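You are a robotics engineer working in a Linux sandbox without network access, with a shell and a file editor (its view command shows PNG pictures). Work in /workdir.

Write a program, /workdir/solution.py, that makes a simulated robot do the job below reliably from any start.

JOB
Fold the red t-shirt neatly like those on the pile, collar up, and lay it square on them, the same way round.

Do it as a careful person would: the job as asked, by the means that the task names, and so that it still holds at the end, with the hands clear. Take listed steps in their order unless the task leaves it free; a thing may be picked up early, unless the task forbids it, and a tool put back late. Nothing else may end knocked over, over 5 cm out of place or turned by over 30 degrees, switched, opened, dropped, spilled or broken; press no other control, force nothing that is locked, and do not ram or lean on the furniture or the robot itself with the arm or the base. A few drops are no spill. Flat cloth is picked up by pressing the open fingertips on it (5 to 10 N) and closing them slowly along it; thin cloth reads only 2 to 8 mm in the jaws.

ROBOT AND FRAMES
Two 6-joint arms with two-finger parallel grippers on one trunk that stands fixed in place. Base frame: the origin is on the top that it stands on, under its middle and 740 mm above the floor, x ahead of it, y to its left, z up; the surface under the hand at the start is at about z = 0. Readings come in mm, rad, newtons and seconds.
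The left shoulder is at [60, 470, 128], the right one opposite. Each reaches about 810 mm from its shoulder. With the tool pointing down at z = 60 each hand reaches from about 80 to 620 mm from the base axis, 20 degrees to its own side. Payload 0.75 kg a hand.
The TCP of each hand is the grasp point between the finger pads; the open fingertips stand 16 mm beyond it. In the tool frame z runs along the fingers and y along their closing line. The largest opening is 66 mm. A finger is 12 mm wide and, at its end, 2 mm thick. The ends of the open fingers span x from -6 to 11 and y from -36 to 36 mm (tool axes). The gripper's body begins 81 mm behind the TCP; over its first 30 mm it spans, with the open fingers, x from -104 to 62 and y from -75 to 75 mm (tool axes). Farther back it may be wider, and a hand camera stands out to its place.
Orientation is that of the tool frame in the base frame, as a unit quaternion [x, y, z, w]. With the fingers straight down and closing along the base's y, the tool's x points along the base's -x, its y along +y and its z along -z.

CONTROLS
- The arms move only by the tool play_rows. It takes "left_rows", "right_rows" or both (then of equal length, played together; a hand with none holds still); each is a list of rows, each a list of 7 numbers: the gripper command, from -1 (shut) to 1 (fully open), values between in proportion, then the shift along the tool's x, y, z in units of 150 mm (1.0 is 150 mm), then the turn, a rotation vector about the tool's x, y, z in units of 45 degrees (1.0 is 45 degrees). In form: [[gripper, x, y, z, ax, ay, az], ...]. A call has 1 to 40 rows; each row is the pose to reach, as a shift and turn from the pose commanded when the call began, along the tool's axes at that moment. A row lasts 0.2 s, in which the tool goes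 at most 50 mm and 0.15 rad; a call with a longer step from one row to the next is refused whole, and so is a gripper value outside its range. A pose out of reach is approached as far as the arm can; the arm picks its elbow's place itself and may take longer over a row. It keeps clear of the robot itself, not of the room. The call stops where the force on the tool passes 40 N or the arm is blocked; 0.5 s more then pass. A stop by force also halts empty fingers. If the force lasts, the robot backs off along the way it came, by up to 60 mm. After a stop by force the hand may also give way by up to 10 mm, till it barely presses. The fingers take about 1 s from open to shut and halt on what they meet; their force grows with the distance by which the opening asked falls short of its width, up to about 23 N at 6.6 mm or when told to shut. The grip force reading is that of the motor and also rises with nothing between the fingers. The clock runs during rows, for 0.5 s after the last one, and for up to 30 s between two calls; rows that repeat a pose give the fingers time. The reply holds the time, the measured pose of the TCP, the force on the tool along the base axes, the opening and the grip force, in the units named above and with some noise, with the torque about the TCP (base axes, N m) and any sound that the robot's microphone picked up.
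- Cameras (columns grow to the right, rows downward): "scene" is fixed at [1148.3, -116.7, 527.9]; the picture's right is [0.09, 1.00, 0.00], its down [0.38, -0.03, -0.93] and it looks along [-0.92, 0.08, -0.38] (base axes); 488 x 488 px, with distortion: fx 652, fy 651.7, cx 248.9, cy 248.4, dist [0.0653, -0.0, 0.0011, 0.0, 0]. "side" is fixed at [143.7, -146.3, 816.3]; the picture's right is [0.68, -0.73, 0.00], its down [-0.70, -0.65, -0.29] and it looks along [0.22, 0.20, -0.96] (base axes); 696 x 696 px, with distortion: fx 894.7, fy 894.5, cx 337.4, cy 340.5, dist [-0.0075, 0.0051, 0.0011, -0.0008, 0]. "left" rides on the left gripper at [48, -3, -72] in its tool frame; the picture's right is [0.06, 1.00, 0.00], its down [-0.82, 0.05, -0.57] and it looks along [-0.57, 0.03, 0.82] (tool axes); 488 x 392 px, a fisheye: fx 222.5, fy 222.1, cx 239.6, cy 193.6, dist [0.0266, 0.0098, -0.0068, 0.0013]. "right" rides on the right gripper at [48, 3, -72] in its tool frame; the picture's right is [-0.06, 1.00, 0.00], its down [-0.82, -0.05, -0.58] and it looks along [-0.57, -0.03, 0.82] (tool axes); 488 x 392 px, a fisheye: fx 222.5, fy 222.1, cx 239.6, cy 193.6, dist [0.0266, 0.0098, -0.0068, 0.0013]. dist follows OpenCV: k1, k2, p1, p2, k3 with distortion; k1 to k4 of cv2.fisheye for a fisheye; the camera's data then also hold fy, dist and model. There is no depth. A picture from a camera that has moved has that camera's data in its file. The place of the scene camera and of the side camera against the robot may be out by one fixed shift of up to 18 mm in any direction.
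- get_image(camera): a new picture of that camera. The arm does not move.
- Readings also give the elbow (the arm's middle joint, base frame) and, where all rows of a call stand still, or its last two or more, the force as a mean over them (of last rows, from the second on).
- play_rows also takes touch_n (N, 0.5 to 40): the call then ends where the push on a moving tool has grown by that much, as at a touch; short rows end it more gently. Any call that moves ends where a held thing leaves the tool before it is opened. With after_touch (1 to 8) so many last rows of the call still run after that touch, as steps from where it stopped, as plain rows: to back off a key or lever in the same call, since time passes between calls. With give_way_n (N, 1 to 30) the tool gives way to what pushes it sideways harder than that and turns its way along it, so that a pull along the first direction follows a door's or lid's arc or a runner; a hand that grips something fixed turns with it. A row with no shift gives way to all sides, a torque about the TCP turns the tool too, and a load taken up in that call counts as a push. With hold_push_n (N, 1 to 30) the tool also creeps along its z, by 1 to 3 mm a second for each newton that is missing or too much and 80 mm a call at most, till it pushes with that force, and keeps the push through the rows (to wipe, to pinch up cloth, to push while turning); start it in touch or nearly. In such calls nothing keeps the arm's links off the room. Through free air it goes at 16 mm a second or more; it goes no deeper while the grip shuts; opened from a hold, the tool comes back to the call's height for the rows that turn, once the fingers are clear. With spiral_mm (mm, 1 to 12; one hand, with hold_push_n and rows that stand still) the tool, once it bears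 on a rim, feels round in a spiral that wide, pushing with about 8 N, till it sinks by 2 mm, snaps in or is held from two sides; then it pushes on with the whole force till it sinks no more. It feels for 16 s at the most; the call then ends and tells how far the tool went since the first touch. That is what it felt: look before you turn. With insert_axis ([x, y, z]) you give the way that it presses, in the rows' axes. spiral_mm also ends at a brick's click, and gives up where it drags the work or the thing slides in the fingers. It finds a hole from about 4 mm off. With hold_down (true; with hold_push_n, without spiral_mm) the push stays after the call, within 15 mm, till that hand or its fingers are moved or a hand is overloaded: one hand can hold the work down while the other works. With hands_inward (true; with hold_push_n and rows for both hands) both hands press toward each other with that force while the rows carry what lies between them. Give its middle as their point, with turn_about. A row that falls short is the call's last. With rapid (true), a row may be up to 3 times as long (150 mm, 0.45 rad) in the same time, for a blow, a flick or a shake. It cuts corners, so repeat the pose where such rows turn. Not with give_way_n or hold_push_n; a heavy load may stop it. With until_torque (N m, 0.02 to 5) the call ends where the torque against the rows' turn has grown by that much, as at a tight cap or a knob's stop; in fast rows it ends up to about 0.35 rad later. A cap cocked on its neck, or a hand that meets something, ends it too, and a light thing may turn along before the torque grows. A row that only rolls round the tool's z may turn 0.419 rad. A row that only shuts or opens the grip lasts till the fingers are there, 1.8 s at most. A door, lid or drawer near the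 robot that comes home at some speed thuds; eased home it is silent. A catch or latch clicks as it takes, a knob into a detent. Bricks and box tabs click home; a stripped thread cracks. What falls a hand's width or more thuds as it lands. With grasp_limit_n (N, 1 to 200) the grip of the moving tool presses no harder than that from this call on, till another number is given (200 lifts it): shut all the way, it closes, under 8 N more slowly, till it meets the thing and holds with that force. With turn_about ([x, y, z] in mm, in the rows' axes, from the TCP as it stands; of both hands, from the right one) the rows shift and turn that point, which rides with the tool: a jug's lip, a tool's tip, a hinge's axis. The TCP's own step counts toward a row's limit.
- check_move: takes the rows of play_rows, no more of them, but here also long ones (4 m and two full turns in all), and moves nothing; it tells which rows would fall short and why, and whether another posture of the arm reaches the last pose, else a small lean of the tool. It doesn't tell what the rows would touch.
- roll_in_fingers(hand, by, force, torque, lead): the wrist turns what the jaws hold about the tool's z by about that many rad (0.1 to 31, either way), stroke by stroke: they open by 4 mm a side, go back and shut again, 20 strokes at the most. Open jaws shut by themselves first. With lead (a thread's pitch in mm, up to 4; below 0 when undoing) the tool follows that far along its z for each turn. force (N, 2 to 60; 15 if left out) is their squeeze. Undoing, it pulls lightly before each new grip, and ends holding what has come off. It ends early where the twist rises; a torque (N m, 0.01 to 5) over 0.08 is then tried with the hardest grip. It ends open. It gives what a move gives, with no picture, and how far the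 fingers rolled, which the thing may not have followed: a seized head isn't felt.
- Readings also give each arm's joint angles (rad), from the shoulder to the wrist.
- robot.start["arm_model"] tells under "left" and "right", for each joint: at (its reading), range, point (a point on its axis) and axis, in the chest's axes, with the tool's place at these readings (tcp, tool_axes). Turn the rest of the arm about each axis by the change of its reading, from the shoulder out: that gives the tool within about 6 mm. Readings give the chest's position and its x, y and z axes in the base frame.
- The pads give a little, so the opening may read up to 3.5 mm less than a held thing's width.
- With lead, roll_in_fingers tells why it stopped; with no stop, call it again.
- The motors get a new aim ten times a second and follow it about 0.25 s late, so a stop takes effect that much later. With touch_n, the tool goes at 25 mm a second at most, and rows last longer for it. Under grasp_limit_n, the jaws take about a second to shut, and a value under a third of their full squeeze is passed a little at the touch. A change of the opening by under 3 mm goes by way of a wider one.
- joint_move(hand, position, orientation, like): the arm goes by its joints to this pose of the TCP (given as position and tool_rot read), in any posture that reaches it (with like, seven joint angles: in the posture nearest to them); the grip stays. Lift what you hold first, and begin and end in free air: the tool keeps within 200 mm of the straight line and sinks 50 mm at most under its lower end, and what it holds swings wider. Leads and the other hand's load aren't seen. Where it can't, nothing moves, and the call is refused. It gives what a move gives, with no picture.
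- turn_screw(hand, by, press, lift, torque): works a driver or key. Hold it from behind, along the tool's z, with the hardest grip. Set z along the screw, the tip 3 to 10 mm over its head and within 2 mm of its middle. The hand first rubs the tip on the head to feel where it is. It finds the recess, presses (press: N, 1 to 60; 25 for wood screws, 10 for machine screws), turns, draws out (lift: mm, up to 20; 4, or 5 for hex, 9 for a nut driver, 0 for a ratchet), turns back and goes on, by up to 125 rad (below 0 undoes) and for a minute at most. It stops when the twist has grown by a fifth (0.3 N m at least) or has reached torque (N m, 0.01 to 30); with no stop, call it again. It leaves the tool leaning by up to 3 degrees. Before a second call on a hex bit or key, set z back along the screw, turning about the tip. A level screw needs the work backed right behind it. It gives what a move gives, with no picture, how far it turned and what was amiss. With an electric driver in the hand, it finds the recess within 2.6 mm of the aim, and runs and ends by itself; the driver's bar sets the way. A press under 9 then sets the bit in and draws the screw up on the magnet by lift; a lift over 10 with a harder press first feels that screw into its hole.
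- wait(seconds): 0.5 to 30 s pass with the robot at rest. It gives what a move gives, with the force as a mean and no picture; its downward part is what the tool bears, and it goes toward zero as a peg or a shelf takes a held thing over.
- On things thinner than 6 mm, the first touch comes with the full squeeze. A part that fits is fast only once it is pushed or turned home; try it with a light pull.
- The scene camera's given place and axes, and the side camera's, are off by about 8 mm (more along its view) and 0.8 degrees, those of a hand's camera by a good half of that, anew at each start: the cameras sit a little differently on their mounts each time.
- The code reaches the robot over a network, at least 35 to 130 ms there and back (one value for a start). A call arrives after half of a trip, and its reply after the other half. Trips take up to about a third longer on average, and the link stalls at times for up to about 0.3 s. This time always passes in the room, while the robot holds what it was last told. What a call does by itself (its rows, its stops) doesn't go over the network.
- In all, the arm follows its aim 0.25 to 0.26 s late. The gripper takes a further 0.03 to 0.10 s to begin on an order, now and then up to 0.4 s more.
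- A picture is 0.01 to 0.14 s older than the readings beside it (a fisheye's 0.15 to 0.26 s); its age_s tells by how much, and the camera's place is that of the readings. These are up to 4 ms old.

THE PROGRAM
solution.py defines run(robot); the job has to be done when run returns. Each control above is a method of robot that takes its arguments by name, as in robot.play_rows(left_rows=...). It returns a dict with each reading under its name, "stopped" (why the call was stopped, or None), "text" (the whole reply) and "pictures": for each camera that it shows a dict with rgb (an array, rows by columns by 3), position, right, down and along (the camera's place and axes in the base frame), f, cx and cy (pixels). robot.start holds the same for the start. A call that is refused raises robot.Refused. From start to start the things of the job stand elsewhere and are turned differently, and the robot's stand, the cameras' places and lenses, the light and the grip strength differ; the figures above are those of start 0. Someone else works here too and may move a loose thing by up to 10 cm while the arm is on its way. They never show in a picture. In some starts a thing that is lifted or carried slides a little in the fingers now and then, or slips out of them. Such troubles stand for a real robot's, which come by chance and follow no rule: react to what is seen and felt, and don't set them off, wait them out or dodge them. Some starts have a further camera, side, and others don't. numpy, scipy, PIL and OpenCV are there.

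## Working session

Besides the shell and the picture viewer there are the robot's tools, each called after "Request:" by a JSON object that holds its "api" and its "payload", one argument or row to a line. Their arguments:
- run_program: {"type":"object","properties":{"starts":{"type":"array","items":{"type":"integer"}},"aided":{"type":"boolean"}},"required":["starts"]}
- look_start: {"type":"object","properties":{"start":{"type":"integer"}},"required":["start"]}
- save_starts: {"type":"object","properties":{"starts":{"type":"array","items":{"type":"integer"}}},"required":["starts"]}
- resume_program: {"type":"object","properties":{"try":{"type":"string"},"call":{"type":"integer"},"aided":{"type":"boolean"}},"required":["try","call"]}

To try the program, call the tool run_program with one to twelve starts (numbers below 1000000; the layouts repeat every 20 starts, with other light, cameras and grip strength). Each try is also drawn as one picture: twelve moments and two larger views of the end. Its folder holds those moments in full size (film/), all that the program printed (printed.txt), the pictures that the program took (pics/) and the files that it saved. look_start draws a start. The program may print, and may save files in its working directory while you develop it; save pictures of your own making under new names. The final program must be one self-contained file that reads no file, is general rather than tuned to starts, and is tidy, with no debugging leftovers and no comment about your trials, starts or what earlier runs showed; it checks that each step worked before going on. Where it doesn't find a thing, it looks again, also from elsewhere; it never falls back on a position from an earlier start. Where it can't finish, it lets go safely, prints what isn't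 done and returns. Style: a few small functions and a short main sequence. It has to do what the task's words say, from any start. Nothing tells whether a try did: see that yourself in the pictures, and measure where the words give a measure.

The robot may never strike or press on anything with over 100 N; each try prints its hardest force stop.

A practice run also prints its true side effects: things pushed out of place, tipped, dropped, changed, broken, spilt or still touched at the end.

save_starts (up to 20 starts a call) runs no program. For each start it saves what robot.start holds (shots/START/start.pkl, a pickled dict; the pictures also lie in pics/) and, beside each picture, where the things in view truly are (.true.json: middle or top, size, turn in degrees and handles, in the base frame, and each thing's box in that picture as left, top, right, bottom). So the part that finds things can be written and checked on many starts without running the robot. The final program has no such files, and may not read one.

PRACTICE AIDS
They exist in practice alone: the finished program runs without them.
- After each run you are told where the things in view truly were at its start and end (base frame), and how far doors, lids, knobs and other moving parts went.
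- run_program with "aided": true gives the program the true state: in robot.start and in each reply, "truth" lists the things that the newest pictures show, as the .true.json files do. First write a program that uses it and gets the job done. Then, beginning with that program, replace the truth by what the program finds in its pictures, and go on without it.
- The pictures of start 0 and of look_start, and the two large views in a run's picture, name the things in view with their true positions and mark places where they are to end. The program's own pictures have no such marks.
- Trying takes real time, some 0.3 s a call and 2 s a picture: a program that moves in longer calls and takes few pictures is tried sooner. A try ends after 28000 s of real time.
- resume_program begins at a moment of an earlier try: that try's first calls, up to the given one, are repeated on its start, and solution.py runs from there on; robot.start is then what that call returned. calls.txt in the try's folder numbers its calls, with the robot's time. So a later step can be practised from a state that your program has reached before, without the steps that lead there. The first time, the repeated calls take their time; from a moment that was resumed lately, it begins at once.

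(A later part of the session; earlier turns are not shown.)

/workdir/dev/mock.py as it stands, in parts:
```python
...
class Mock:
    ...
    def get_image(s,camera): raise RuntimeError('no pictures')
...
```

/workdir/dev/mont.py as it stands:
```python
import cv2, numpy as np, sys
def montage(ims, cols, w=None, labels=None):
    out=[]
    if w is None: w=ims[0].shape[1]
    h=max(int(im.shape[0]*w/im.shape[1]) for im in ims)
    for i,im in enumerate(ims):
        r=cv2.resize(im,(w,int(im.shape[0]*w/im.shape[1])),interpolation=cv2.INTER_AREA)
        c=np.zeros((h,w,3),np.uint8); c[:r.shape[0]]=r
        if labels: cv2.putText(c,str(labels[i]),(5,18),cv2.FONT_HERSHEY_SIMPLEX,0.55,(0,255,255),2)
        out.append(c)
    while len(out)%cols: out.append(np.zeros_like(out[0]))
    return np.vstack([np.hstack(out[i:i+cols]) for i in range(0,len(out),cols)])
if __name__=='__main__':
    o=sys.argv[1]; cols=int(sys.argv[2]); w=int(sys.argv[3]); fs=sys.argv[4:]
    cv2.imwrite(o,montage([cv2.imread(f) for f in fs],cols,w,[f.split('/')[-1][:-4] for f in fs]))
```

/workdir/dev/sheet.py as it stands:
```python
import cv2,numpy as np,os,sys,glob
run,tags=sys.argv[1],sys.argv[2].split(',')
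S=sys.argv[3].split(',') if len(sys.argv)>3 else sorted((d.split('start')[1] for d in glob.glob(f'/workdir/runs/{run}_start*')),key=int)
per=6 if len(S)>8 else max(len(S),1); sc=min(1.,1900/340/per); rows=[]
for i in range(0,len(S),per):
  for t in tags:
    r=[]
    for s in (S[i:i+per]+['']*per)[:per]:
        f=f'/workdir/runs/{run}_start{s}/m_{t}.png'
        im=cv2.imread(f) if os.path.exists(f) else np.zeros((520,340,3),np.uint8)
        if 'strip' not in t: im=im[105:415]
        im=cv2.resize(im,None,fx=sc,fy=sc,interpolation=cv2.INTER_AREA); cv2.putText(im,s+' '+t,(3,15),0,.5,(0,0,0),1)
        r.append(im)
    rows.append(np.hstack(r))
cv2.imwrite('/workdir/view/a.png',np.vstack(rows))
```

```bash
cd /workdir && cat runs/013_start66/log.txt | cut -c1-200; echo; cat runs/013_start67/log.txt | cut -c1-200
```

```text
t=1.4 real=2 | l [296. 126. 238.] F=[ 1. -3.  3.] w=66.2 | r [ 299. -126.  231.] F=[7. 7. 2.] w=66.0  
t=3.0 real=6 | l [200. 147. 180.] F=[ 3. -7.  2.] w=66.2 | r [ 197. -148.  188.] F=[4. 6. 2.] w=66.0  
t=6.3 real=12 | l [278. 189. 325.] F=[-2.  1. -4.] w=66.2 | r [ 279. -190.  325.] F=[-4. -3. -5.] w=66.0  
t=8.3 real=17 | l [397. 188. 178.] F=[-4.  6. -2.] w=66.2 | r [ 399. -188.  175.] F=[-6. -5. -2.] w=66.0  
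t=11.9 real=25 | l [272. 420. 292.] F=[ 5. -1.  4.] w=66.2 | r [ 269. -419.  293.] F=[5. 2. 2.] w=66.0  
SEARCH 26 inf [302.  32.] 0 0.87
CAL [302.18245531  24.7926437   -0.02811241]
SEARCH 4 inf [326. 542.] -25 0.677
t=18.6 real=42 | l [276. 561. 316.] F=[-4. -2. -4.] w=66.2 | r [ 246. -273.  226.] F=[-2. -3. -1.] w=66.0  
SEARCH 4 140 [326. 548.] -20 0.832
MEAS pile [327.  547.4] -18.0 [206.  173.7] [35. -4.]
t=24.2 real=50 | l [125. -48.  66.] F=[ 0. -1.  4.] w=52.8 | r [492. -57.  60.] F=[-7. -7. -1.] w=52.2  
SEARCH 26 18 [302.  26.] -2 0.644
SEARCH 26 130 [302.  26.] -2 0.644
t=26.3 real=61 | l [124. -51.   5.] F=[-0. -1.  3.] w=52.8 | r [491. -58.   5.] F=[6. 7. 7.] w=52.2  
t=27.6 real=87 | l [124. -52.   5.] F=[-0. -1. 13.] w=53.2 | r [492. -57.   5.] F=[2. 2. 8.] w=52.2  
t=33.3 real=205 | l [124. -52.   5.] F=[-0.  2. 10.] w=3.4 | r [494. -57.   6.] F=[ 0.  0. 11.] w=3.5  
t=38.5 real=317 | l [114. -48. 333.] F=[  2. -13.   6.] w=3.4 | r [ 441. -210.  336.] F=[ 3.  1. -2.] w=3.6  
t=45.4 real=443 | l [122. -18.  15.] F=[-0.  8.  1.] w=3.3 | r [ 443. -197.   10.] F=[ 6.  7. -0.] w=3.6  
t=47.7 real=472 | l [121. -19.  14.] F=[-1.  8.  0.] w=20.2 | r [ 443. -197.   10.] F=[-2. -1.  0.] w=19.5  
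t=48.9 real=483 | l [115. -30.  72.] F=[ 0.  3. -3.] w=20.2 | r [ 437. -210.   72.] F=[ 1.  1. -4.] w=19.6  
t=52.3 real=488 | l [139.  28. 272.] F=[ 0. -2. -3.] w=65.8 | r [ 251. -272.  228.] F=[ 0. -0. -3.] w=65.6  
SEARCH 4 140 [308. -52.] -28 0.88
MEAS strip [312.3 -49.8] -27.8 [440.2 160.9] [-75.  -2.]
t=56.9 real=494 | l [255. 570. 308.] F=[-4. -2. -4.] w=65.8 | r [ 249. -270.  229.] F=[1. 1. 1.] w=65.6  
SEARCH 4 140 [320. 548.] -18 0.836
MEAS pile [325.6 547.8] -18.2 [208.4 173.9] [37. -4.]
STAGE [326. 548.] -18 -> [257. 256.] -8
t=62.9 real=502 | l [365. 673. 133.] F=[-1.  0.  2.] w=65.8 | r [ 249. -270.  227.] F=[-1.  0.  0.] w=65.6  
SEARCH 4 18 [332. 554.] -13 0.55
SEARCH 4 130 [332. 560.] -28 0.569
t=65.0 real=506 | l [364. 670.  17.] F=[1. 1. 3.] w=65.8  
t=71.0 real=517 | l [270. 351.  17.] F=[ 4.  0. -1.] w=65.8  
t=72.8 real=519 | l [271. 383. 116.] F=[ 2. -1. -4.] w=65.8  
t=77.0 real=523 | l [206. 264. 317.] F=[-4.  3. -4.] w=65.8 | r [ 250. -269.  225.] F=[1. 1. 3.] w=65.6  
SEARCH 4 140 [254. 254.] -3 0.841
MEAS pile [259.2 257. ] -4.6 [205.1 172.3] [35. -3.]
STAGE [259. 257.] -5 -> [259. 257.] -5
t=80.2 real=528 | l [144.  40. 274.] F=[-2.  8. -4.] w=65.8 | r [ 250. -269.  224.] F=[-0.  0.  2.] w=65.6  
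SEARCH 4 140 [308. -52.] -28 0.883
MEAS strip [312.  -49.8] -27.8 [439.8 160.7] [-75.  -2.]
t=84.8 real=535 | l [338.   0.  69.] F=[ 1. -1.  2.] w=49.2 | r [ 282. -104.   65.] F=[-0.  0.  2.] w=49.0  
SEARCH 4 18 [308. -52.] -28 0.589
SEARCH 4 130 [308. -52.] -28 0.589
t=86.9 real=546 | l [335.   4.  11.] F=[ 1. -2.  5.] w=49.2 | r [282. -99.  10.] F=[1. 0. 8.] w=49.0  
t=88.2 real=564 | l [336.   2.  10.] F=[-2.  3. 11.] w=49.2 | r [282. -97.  10.] F=[ 1. -0.  8.] w=49.0  
t=90.5 real=606 | l [336.   0.  10.] F=[ 1. -1. 12.] w=4.1 | r [282. -95.  10.] F=[-2. -3. 11.] w=6.8  
t=97.7 real=710 | l [134. 324. 302.] F=[ 1. -2.  4.] w=3.9 | r [129. 214. 287.] F=[-1. -8. -3.] w=6.1  
t=102.3 real=799 | l [351. 308.  62.] F=[-5.  1.  1.] w=3.9 | r [330. 197.  60.] F=[ -6. -10.   6.] w=6.3  
t=104.4 real=833 | l [353. 309.  62.] F=[-3.  1.  1.] w=22.9 | r [331. 198.  61.] F=[0. 2. 1.] w=23.1  
t=106.0 real=856 | l [364. 306. 139.] F=[ 0. -1. -4.] w=22.9 | r [352. 191. 106.] F=[ 0.  1. -4.] w=23.0  
t=110.3 real=860 | l [184. 266. 331.] F=[-3.  4. -5.] w=65.7 | r [ 251. -271.  233.] F=[4. 5. 3.] w=65.6  
SEARCH 4 140 [254. 266.] 0 0.777
MEAS packet [259.6 266.9] -2.7 [215.6 181. ] [33. -4.]
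t=112.9 real=864 | l [186. 265. 326.] F=[ 2. -3.  4.] w=65.7 | r [ 249. -273.  226.] F=[-1. -1. -1.] w=65.6  
SEARCH 4 140 [254. 260.] -3 0.775
MEAS packet [258.4 265.8] -3.1 [216.6 178.1] [34. -3.]
t=117.5 real=870 | l [238. 144. 128.] F=[-2.  6. -1.] w=65.7 | r [ 249. -271.  222.] F=[-3. -3. -3.] w=65.6  
SEARCH 4 18 [254. 260.] -3 0.537
SEARCH 4 130 [254. 260.] -3 0.537
t=119.5 real=874 | l [243. 136.  19.] F=[ 1. -1.  2.] w=65.7  
t=125.8 real=1005 | l [297. 430.  19.] F=[-3.  1.  0.] w=65.7 stopped in row 27 (left hand): the force on the tool passed its limit at 40 N (the readings are from after the stop); the commanded pose i
t=129.4 real=1010 | l [249. 273. 220.] F=[-4.  5. -2.] w=65.7 | r [ 250. -270.  223.] F=[3. 2. 2.] w=65.6  
t=132.4 real=1013 | l [222. 534. 318.] F=[-3. -2. -4.] w=65.7 | r [ 250. -270.  223.] F=[3. 3. 1.] w=65.6  
SEARCH 4 140 [338. 530.] -26 0.761
MEAS packet [342.7 528.9] -22.8 [215.1 185.6] [34.  4.]
t=136.1 real=1018 | l [476. 475. 129.] F=[-9. -1. -0.] w=65.7 | r [ 250. -270.  223.] F=[2. 3. 0.] w=65.6  
SEARCH 4 18 [350. 530.] -28 0.417
SEARCH 4 130 [362. 524.] -43 0.429
t=138.2 real=1021 | l [483. 471.  24.] F=[ 1. -0.  3.] w=65.7  
t=140.9 real=1044 | l [444. 517.  18.] F=[10. -2.  3.] w=65.8  
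t=142.7 real=1052 | l [472. 514. 109.] F=[ 2.  0. -3.] w=65.7  
t=146.0 real=1055 | l [257. 568. 327.] F=[ 0. -0. -3.] w=65.7 | r [ 250. -270.  224.] F=[2. 2. 1.] w=65.6  
SEARCH 4 140 [326. 542.] -19 0.779
MEAS packet [327.5 545. ] -17.4 [217.4 183.1] [34.  1.]
t=149.7 real=1059 | l [251. 275. 228.] F=[-2.  3. -2.] w=65.7 | r [ 250. -271.  224.] F=[-1.  0. -2.] w=65.6  

t=1.4 real=2 | l [297. 128. 236.] F=[-5.  5. -4.] w=65.9 | r [ 299. -125.  232.] F=[6. 7. 2.] w=66.1  
t=2.9 real=7 | l [200. 145. 182.] F=[ 3. -6.  2.] w=65.9 | r [ 196. -150.  188.] F=[2. 7. 3.] w=66.1  
t=6.1 real=14 | l [279. 188. 327.] F=[-2.  2. -5.] w=65.9 | r [ 279. -190.  327.] F=[-3. -3. -6.] w=66.1  
t=8.0 real=21 | l [397. 190. 176.] F=[-6.  4. -2.] w=65.9 | r [ 399. -188.  173.] F=[-6. -4. -4.] w=66.1  
t=11.6 real=28 | l [270. 418. 293.] F=[ 6. -1.  3.] w=65.9 | r [ 270. -419.  295.] F=[6. 1. 2.] w=66.1  
SEARCH 26 inf [320.  62.] 5 0.679
CAL [317.87157215  65.43137347   0.040441  ]
SEARCH 4 inf [350. 440.] -5 0.723
t=18.5 real=51 | l [272. 447. 308.] F=[-4. -1. -4.] w=65.9 | r [ 245. -273.  225.] F=[-3. -2. -3.] w=66.1  
SEARCH 4 140 [344. 440.] -5 0.847
MEAS pile [347.6 439.6] -6.5 [205.3 172.9] [33. -4.]
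t=23.8 real=61 | l [142. -22.  70.] F=[ 0. -1.  4.] w=52.5 | r [514.  -5.  62.] F=[-2. -2.  1.] w=52.1  
SEARCH 26 18 [314.  62.] 2 0.672
SEARCH 26 130 [314.  62.] 2 0.672
t=25.7 real=71 | l [144. -22.   5.] F=[ 1. -1.  4.] w=52.5 | r [514.  -4.  10.] F=[3. 2. 3.] w=52.1  
t=27.2 real=100 | l [144. -23.   4.] F=[-0. -0. 12.] w=52.2 | r [517.  -1.  -0.] F=[ -9. -12.   4.] w=52.4  
t=32.7 real=230 | l [147. -22.   4.] F=[-1.  4.  9.] w=4.8 | r [522.   3.  -0.] F=[-3. -3.  9.] w=2.7  
t=38.7 real=345 | l [113. -46. 336.] F=[ 2. -8.  4.] w=5.0 | r [ 447. -211.  338.] F=[4. 5. 2.] w=2.8  
t=45.8 real=492 | l [118. -18.  14.] F=[-1.  8.  1.] w=5.0 | r [ 447. -201.    7.] F=[ 7.  7. -0.] w=2.8  
t=51.3 real=539 | l [114. -19.  14.] F=[-1.  6.  0.] w=20.1 | r [ 447. -204.    7.] F=[ 5.  4. -0.] w=20.3  
t=52.6 real=550 | l [111. -30.  71.] F=[-0.  4. -3.] w=20.1 | r [ 441. -216.   71.] F=[ 1.  0. -3.] w=20.3  
t=56.0 real=553 | l [140.  28. 274.] F=[ 0. -5.  1.] w=65.8 | r [ 249. -271.  227.] F=[ 1.  0. -4.] w=65.6  
SEARCH 4 140 [314. -58.] -28 0.84
MEAS strip [313.6 -55.4] -27.9 [445.9 150.7] [-76.  -3.]
t=59.9 real=558 | l [271. 452. 309.] F=[-4. -0. -6.] w=65.8 | r [ 249. -270.  229.] F=[-2. -3. -2.] w=65.6  
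SEARCH 4 140 [344. 440.] -7 0.843
MEAS pile [347.  439.7] -6.7 [204.9 173.1] [35. -4.]
STAGE [347. 440.] -7 -> [298. 205.] -17
t=66.0 real=567 | l [369. 566. 134.] F=[-0.  0.  2.] w=65.8 | r [ 250. -268.  226.] F=[-1. -2. -0.] w=65.6  
SEARCH 4 18 [344. 452.] -12 0.647
SEARCH 4 130 [344. 458.] -12 0.649
t=68.0 real=572 | l [367. 563.  14.] F=[ 0. -1.  1.] w=65.8  
t=74.2 real=584 | l [328. 294.  17.] F=[-5.  4.  4.] w=66.1  
t=76.0 real=587 | l [335. 325. 114.] F=[-0. -1. -4.] w=65.7  
t=80.2 real=592 | l [225. 228. 312.] F=[-4.  4. -5.] w=65.7 | r [ 251. -269.  225.] F=[1. 2. 3.] w=65.6  
SEARCH 4 140 [308. 200.] -12 0.834
MEAS pile [309.  201.9] -11.0 [206.9 175.1] [35. -4.]
STAGE [309. 202.] -11 -> [309. 202.] -11
t=83.0 real=597 | l [145.  35. 274.] F=[-3.  8. -5.] w=65.7 | r [ 250. -270.  222.] F=[1. 2. 1.] w=65.6  
SEARCH 4 140 [314. -58.] -28 0.826
MEAS strip [313.2 -55.8] -27.9 [445.6 150.7] [-76.  -3.]
t=87.6 real=603 | l [337.  -7.  69.] F=[ 0. -0.  2.] w=49.1 | r [ 284. -104.   68.] F=[1. 1. 4.] w=49.6  
SEARCH 4 18 [308. -58.] -28 0.634
SEARCH 4 130 [308. -58.] -28 0.634
t=89.6 real=616 | l [337.  -4.   8.] F=[ 1. -1.  3.] w=49.1 | r [ 283. -105.    7.] F=[-0.  1.  5.] w=49.6  
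t=90.9 real=640 | l [338.  -7.   5.] F=[-4.  5. 10.] w=49.1 | r [ 285. -104.    4.] F=[-3. -5. 10.] w=49.5  
t=93.2 real=687 | l [336. -12.   6.] F=[-4.  5. 10.] w=4.2 | r [ 287. -101.    4.] F=[-3. -3. 10.] w=6.8  
t=99.4 real=887 | l [190. 274. 300.] F=[ 2. -1.  1.] w=4.3 | r [171. 179. 291.] F=[0. 6. 4.] w=4.5  
t=104.0 real=1038 | l [402. 236.  60.] F=[-5.  1.  2.] w=4.3 | r [381. 132.  53.] F=[ -7. -11.   1.] w=4.4  
t=105.0 real=1051 | l [403. 236.  60.] F=[-5.  2.  1.] w=23.1 | r [383. 131.  52.] F=[-5. -7.  1.] w=23.7  
t=106.7 real=1066 | l [415. 233. 136.] F=[-0. -0. -4.] w=23.1 | r [393. 132. 115.] F=[ 5.  6. -2.] w=23.7  
t=110.9 real=1070 | l [234. 219. 331.] F=[-4.  4. -7.] w=65.6 | r [ 250. -270.  231.] F=[4. 5. 2.] w=66.1  
SEARCH 4 140 [308. 206.] -16 0.812
MEAS packet [307.9 205.5] -14.5 [229.2 175.9] [30. -1.]
t=113.5 real=1074 | l [235. 224. 325.] F=[-4.  4. -6.] w=65.6 | r [ 248. -273.  225.] F=[-1. -1. -1.] w=66.1  
SEARCH 4 140 [302. 206.] -9 0.806
MEAS packet [309.6 206.4] -11.7 [228.1 175.3] [29. -4.]
t=117.9 real=1080 | l [285.  84. 129.] F=[-6.  9. -2.] w=65.6 | r [ 248. -271.  222.] F=[-2. -3. -4.] w=66.1  
SEARCH 4 18 [308. 194.] -17 0.517
SEARCH 4 130 [308. 194.] -17 0.517
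t=119.9 real=1083 | l [288.  78.  19.] F=[ 0. -1.  3.] w=65.6  
t=125.9 real=1129 | l [341. 331.  19.] F=[ 2. -8. 12.] w=66.1  
t=127.7 real=1139 | l [336. 311. 113.] F=[ 1. -0. -4.] w=65.9  
t=131.8 real=1141 | l [248. 453. 319.] F=[-1. -0. -4.] w=65.9 | r [ 251. -269.  223.] F=[ 0. -0.  0.] w=66.1  
SEARCH 4 140 [350. 446.] -12 0.722
MEAS packet [356.3 447.2] -13.2 [227.8 204.2] [30. 15.]
t=134.7 real=1145 | l [250. 271. 226.] F=[-3.  2. -2.] w=65.9 | r [ 251. -269.  223.] F=[ 0. -0. -1.] w=66.1  
```

```bash
cd /workdir && python3 dev/sheet.py 013 packet6,packet
```

```text
(no output)
```

View /workdir/view/a.png

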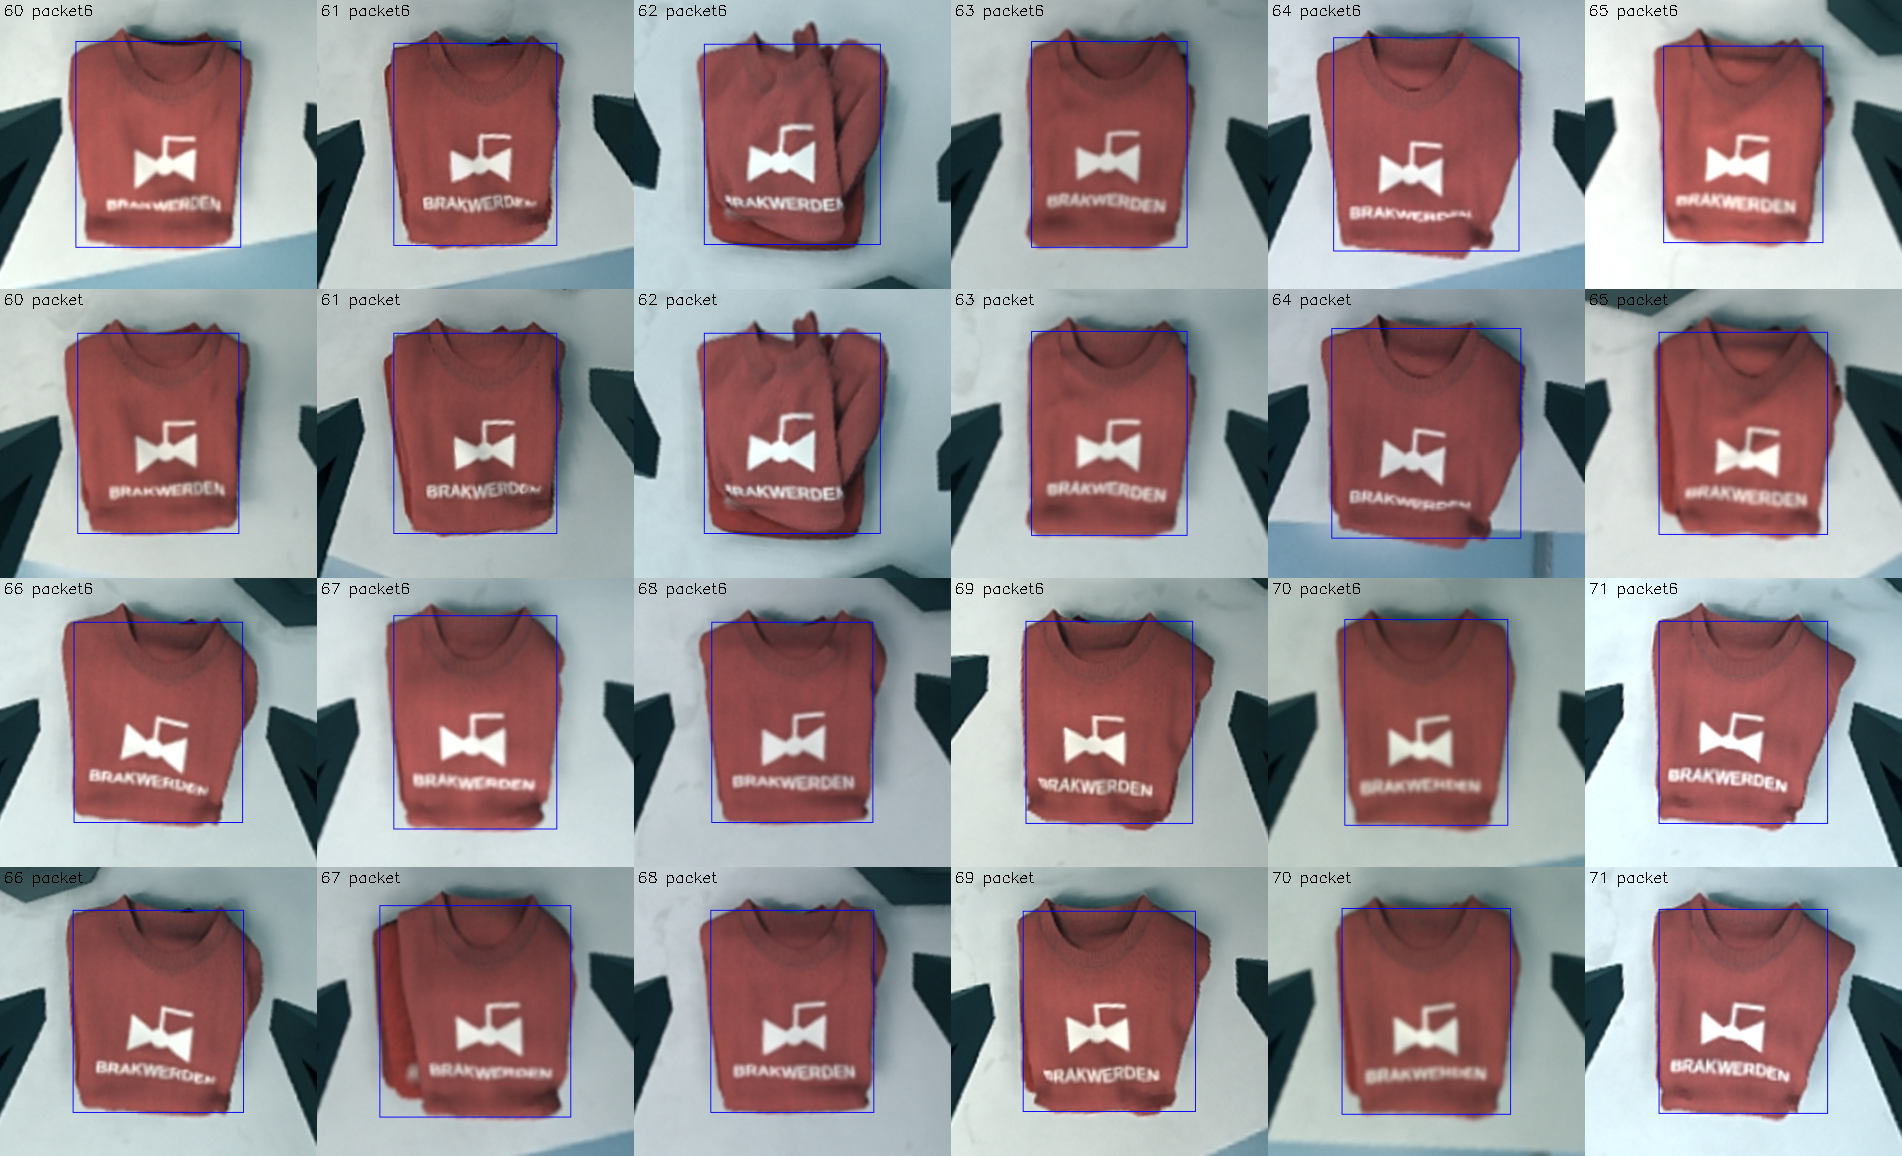

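```bash
cd /workdir && cat runs/013_start67/printed.txt | head -30; cat runs/013_start67/calls.txt | tail -22 | cut -c1-200; ls runs/013_start67/film runs/013_start67/pics | head -80; cat runs/013_start66/calls.txt | sed -n 55,75p | cut -c1-250; grep -n "stopped in" runs/013_start66/log.txt
```

```text
41 87.6 s play_rows
42 87.7 s get_image
43 87.7 s get_image
44 89.6 s play_rows
45 90.9 s play_rows
46 93.2 s play_rows
47 99.4 s play_rows
48 104.0 s play_rows
49 105.0 s play_rows
50 106.7 s play_rows
51 110.9 s play_rows
52 111.0 s get_image
53 113.5 s play_rows
54 113.5 s get_image
55 117.9 s play_rows
56 118.0 s get_image
57 119.9 s play_rows
58 125.9 s play_rows
59 127.7 s play_rows
60 131.8 s play_rows
61 131.9 s get_image
62 134.7 s play_rows
runs/013_start67/film:
00_0s.png
01_12s.png
02_24s.png
03_39s.png
04_51s.png
05_66s.png
06_74s.png
07_88s.png
08_99s.png
09_111s.png
10_126s.png
11_135s.png

runs/013_start67/pics:
000_left.json
000_left.png
000_right.json
000_right.png
000_scene.json
000_scene.png
000_side.json
000_side.png
002_left.json
002_left.png
003_right.json
003_right.png
005_left.json
005_left.png
006_right.json
006_right.png
009_left.json
009_left.png
010_right.json
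010_right.png
012_left.json
012_left.png
013_right.json
013_right.png
016_left.json
016_left.png
017_right.json
017_right.png
020_left.json
020_left.png
023_left.json
023_left.png
024_right.json
024_right.png
037_left.json
037_left.png
040_left.json
040_left.png
043_left.json
043_left.png
050_left.json
050_left.png
052_left.json
052_left.png
055_left.json
055_left.png
056_right.json
056_right.png
069_left.json
069_left.png
071_left.json
071_left.png
074_left.json
074_left.png
080_left.json
080_left.png
55 117.5 s play_rows
56 117.5 s get_image
57 119.5 s play_rows
58 125.8 s play_rows
59 129.4 s play_rows
60 132.4 s play_rows
61 132.5 s get_image
62 136.1 s play_rows
63 136.1 s get_image
64 138.2 s play_rows
65 140.9 s play_rows
66 142.7 s play_rows
67 146.0 s play_rows
68 146.2 s get_image
69 149.7 s play_rows
62:t=125.8 real=1005 | l [297. 430.  19.] F=[-3.  1.  0.] w=65.7 stopped in row 27 (left hand): the force on the tool passed its limit at 40 N (the readings are from after the stop); the commanded pose is now the measured one 
```

View /workdir/runs/013_start67/film.png

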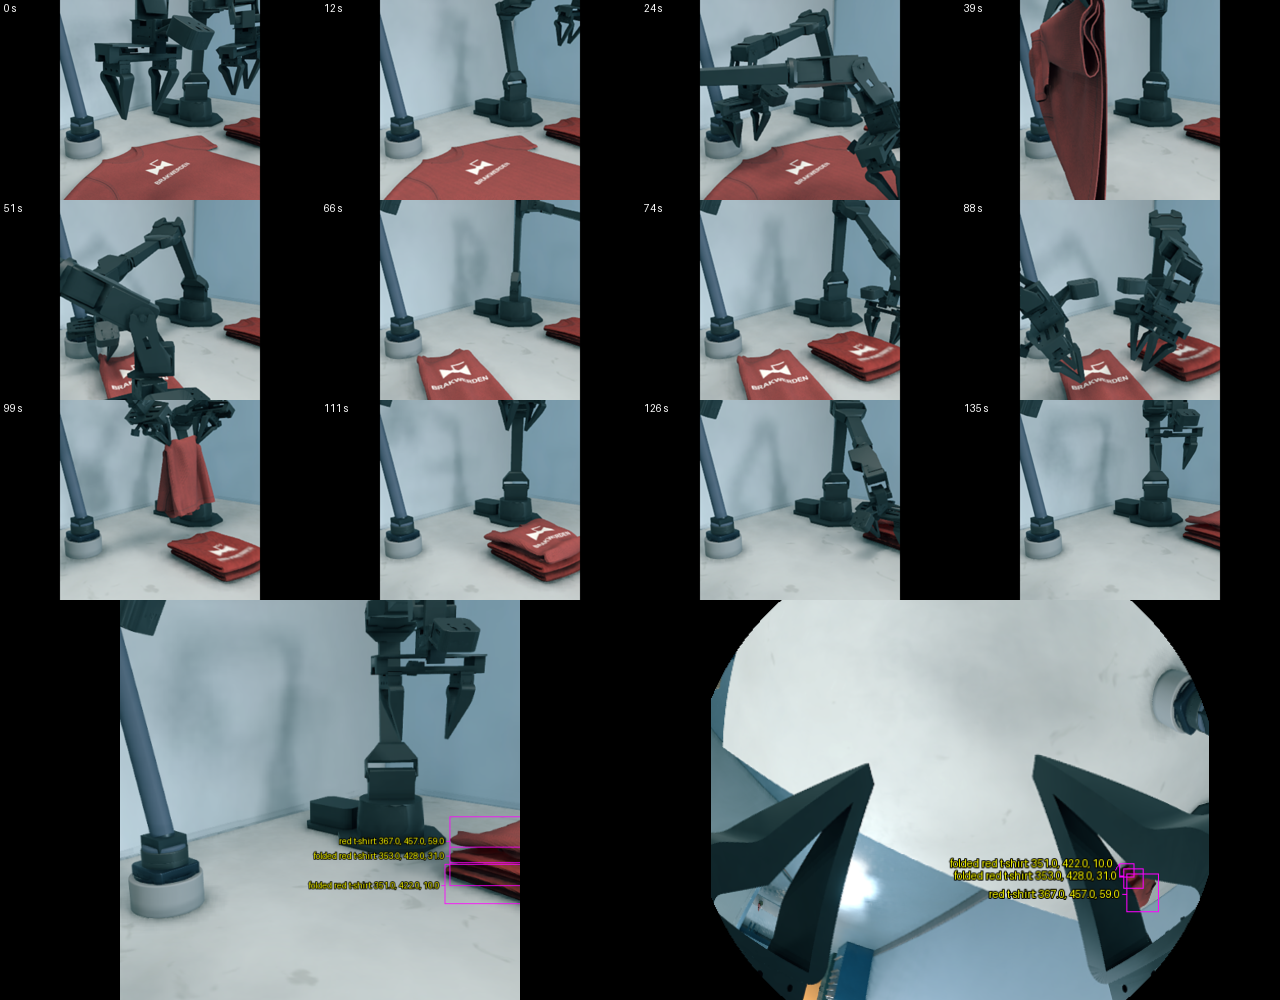

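```bash
cd /workdir && python3 -c "
import cv2,numpy as np
a=[cv2.resize(cv2.imread('runs/013_start67/film/'+f)[150:450,188:488],None,fx=2,fy=2,interpolation=cv2.INTER_CUBIC) for f in ('09_111s.png','10_126s.png','11_135s.png')]
cv2.imwrite('view/a.png',np.hstack(a))
print(cv2.imread('runs/013_start67/film/10_126s.png').shape)"; ls runs/013_start66/film
```

```text
(400, 640, 3)
00_0s.png
01_12s.png
02_24s.png
03_39s.png
04_52s.png
05_71s.png
06_85s.png
07_98s.png
08_110s.png
09_126s.png
10_141s.png
11_150s.png
```

View /workdir/view/a.png

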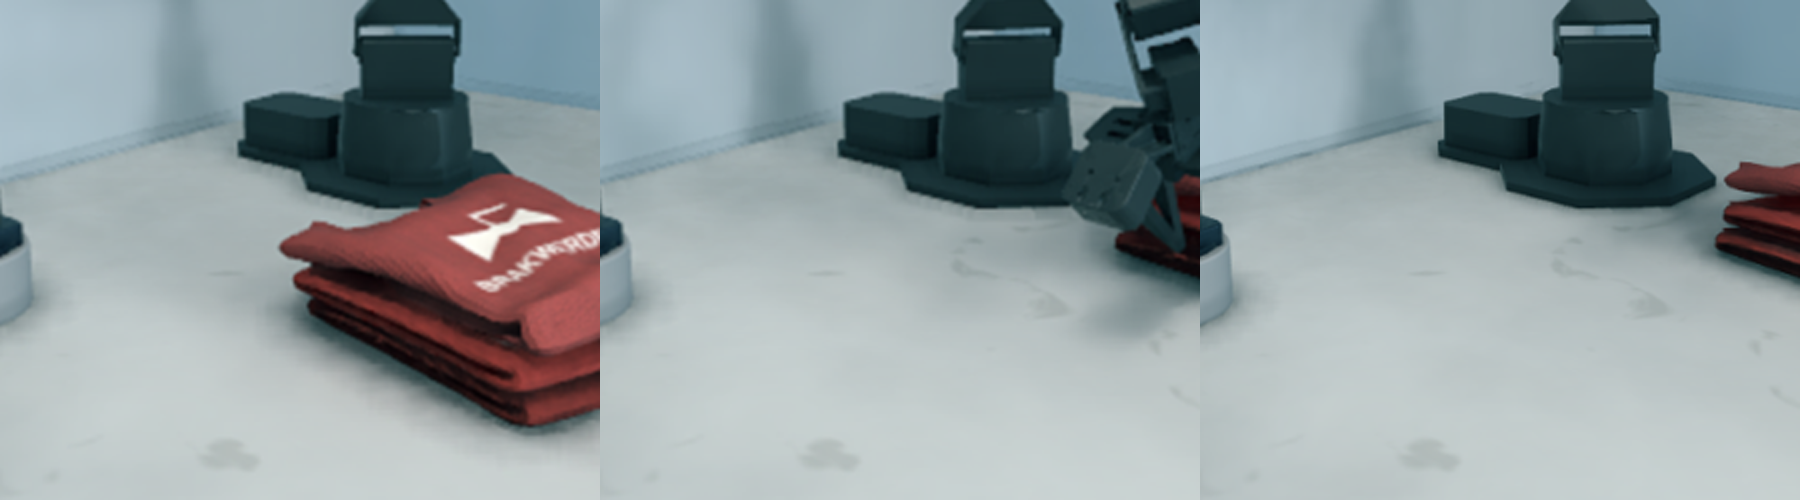

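```bash
cd /workdir && cat > solution.py <<'E'
import cv2, numpy as np
def run(robot):
    print({k:v for k,v in robot.start.items() if k.startswith('left')})
    for c in ('scene','left','right','side'):
        try: r=robot.get_image(camera=c)
        except robot.Refused as e: continue
        cv2.imwrite('q_%s.png'%c, r['pictures'][c]['rgb'][:,:,::-1])
        t=r.get('truth'); print(c, str(t)[:1500])
E
```

```text
(no output)
```

Request:
{"api": "resume_program", "payload": {
  "try": "013_start67",
  "call": 58,
  "aided": true
}}

```text
start 67: the program ran to its end; ended at 126 s after 4 calls; force stops 0; side effects: lw pile is still touched; lw pile is still touched; picture: runs/014_start67/film.png
truly, at the start (base frame, mm): red t-shirt middle [304.0, 62.0, 2.0], its own corners (two of the hem, then the upper outer ends) [[542.0, -94.0, 2.0], [528.0, 238.0, 2.0], [178.0, 309.0, 3.0], [200.0, -195.0, 3.0]], the middle of its top edge [101.0, 53.0, 2.0], 100% lying open; folded red t-shirt middle [346.0, 432.0, 31.0], turned 83.0 degrees; folded red t-shirt middle [348.0, 447.0, 10.0], turned 80.0 degrees
truly, at the end (base frame, mm): red t-shirt middle [367.0, 455.0, 59.0], its own corners (two of the hem, then the upper outer ends) [[300.0, 456.0, 43.0], [307.0, 509.0, 43.0], [310.0, 434.0, 52.0], [311.0, 519.0, 54.0]], the middle of its top edge [246.0, 481.0, 41.0], 27% lying open; folded red t-shirt middle [352.0, 421.0, 10.0], turned 78.0 degrees; folded red t-shirt middle [353.0, 427.0, 31.0], turned 80.0 degrees
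ene [{'name': 'red t-shirt', 'centre': [367.0, 455.0, 59.0], 'corners': [[237.0, 382.0, 50.0], [458.0, 365.0, 53.0], [469.0, 505.0, 52.0], [251.0, 533.0, 40.0]], 'top_z': 82.0, 'own_corners': [[300.0, 456.0, 43.0], [307.0, 509.0, 43.0], [310.0, 434.0, 52.0], [311.0, 519.0, 54.0]], 'lies_open': 0.27, 'neck': [246.0, 481.0, 41.0]}, {'name': 'folded red t-shirt', 'centre': [352.0, 421.0, 10.0], 'size': [189.0, 229.0, 21.0], 'yaw': 78.0, 'tilt': 0, 'foot_top_z': [-2.0, 22.0]}, {'name': 'folded red t-shirt', 'centre': [353.0, 427.0, 31.0], 'size': [189.0, 229.0, 21.0], 'yaw': 80.0, 'tilt': 0, 'foot_top_z': [21.0, 42.0]}]
left [{'name': 'red t-shirt', 'centre': [367.0, 455.0, 59.0], 'corners': [[237.0, 382.0, 50.0], [458.0, 365.0, 53.0], [469.0, 505.0, 52.0], [251.0, 533.0, 40.0]], 'top_z': 82.0, 'own_corners': [[300.0, 456.0, 43.0], [307.0, 509.0, 43.0], [310.0, 434.0, 52.0], [311.0, 519.0, 54.0]], 'lies_open': 0.27, 'neck': [246.0, 481.0, 41.0]}, {'name': 'folded red t-shirt', 'centre': [352.0, 421.0, 10.0], 'size': [189.0, 229.0, 21.0], 'yaw': 78.0, 'tilt': 0, 'foot_top_z': [-2.0, 22.0]}, {'name': 'folded red t-shirt', 'centre': [353.0, 427.0, 31.0], 'size': [189.0, 229.0, 21.0], 'yaw': 80.0, 'tilt': 0, 'foot_top_z': [21.0, 42.0]}]
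right [{'name': 'red t-shirt', 'centre': [367.0, 455.0, 59.0], 'corners': [[237.0, 382.0, 50.0], [458.0, 365.0, 52.0], [469.0, 505.0, 52.0], [251.0, 533.0, 40.0]], 'top_z': 82.0, 'own_corners': [[300.0, 456.0, 43.0], [307.0, 509.0, 43.0], [310.0, 434.0, 52.0], [311.0, 519.0, 54.0]], 'lies_open': 0.27, 'neck': [246.0, 481.0, 41.0]}, {'name': 'folded red t-shirt', 'centre': [352.0, 421.0, 10.0], 'size': [189.0, 229.0, 21.0], 'yaw': 78.0, 'tilt': 0, 'foot_top_z': [-2.0, 22.0]}, {'name': 'folded red t-shirt', 'centre': [353.0, 427.0, 31.0], 'size': [189.0, 229.0, 21.0], 'yaw': 80.0, 'tilt': 0, 'foot_top_z': [21.0, 42.0]}]
side [{'name': 'red t-shirt', 'centre': [367.0, 455.0, 59.0], 'corners': [[237.0, 382.0, 50.0], [458.0, 365.0, 53.0], [469.0, 505.0, 52.0], [252.0, 533.0, 39.0]], 'top_z': 82.0, 'own_corners': [[300.0, 456.0, 43.0], [307.0, 509.0, 43.0], [310.0, 434.0, 52.0], [311.0, 519.0, 54.0]], 'lies_open': 0.27, 'neck': [246.0, 481.0, 41.0]}, {'name': 'folded red t-shirt', 'centre': [352.0, 421.0, 10.0], 'size': [189.0, 229.0, 21.0], 'yaw': 78.0, 'tilt': 0, 'foot_top_z': [-2.0, 22.0]}, {'name': 'folded red t-shirt', 'centre': [353.0, 427.0, 31.0], 'size': [189.0, 229.0, 21.0], 'yaw': 80.0, 'tilt': 0, 'foot_top_z': [21.0, 42.0]}]
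```

```bash
cd /workdir && python3 dev/mont.py view/a.png 2 800 runs/014_start67/q_*.png; head -c 1200 runs/014_start67/printed.txt
```

```text
{'left_position': [336.3, 320.6, 33.5], 'left_tool_rot': [0.728, 0.665, 0.123, -0.115], 'left_force': [2.1, -8.1, 11.7], 'left_wrist_torque': [0.17, 0.58, 0.21], 'left_grip_width': 65.8, 'left_finger_force': 0.3, 'left_joint angles': [0.672, 0.187, 0.0, 2.068, -0.314, 1.103, -0.815], 'left_elbow': [149.0, 397.6, 412.9], "left joints allow a turn about the tool's z of": [2.094, -3.84]}
scene [{'name': 'red t-shirt', 'centre': [367.0, 455.0, 59.0], 'corners': [[237.0, 382.0, 50.0], [458.0, 365.0, 53.0], [469.0, 505.0, 52.0], [251.0, 533.0, 40.0]], 'top_z': 82.0, 'own_corners': [[300.0, 456.0, 43.0], [307.0, 509.0, 43.0], [310.0, 434.0, 52.0], [311.0, 519.0, 54.0]], 'lies_open': 0.27, 'neck': [246.0, 481.0, 41.0]}, {'name': 'folded red t-shirt', 'centre': [352.0, 421.0, 10.0], 'size': [189.0, 229.0, 21.0], 'yaw': 78.0, 'tilt': 0, 'foot_top_z': [-2.0, 22.0]}, {'name': 'folded red t-shirt', 'centre': [353.0, 427.0, 31.0], 'size': [189.0, 229.0, 21.0], 'yaw': 80.0, 'tilt': 0, 'foot_top_z': [21.0, 42.0]}]
left [{'name': 'red t-shirt', 'centre': [367.0, 455.0, 59.0], 'corners': [[237.0, 382.0, 50.0], [458.0, 365.0, 53.0], [469.0, 505.0, 52.0], [251.0, 533.0, 40.0]], 'top_z': 82.0, 'own_cor
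```

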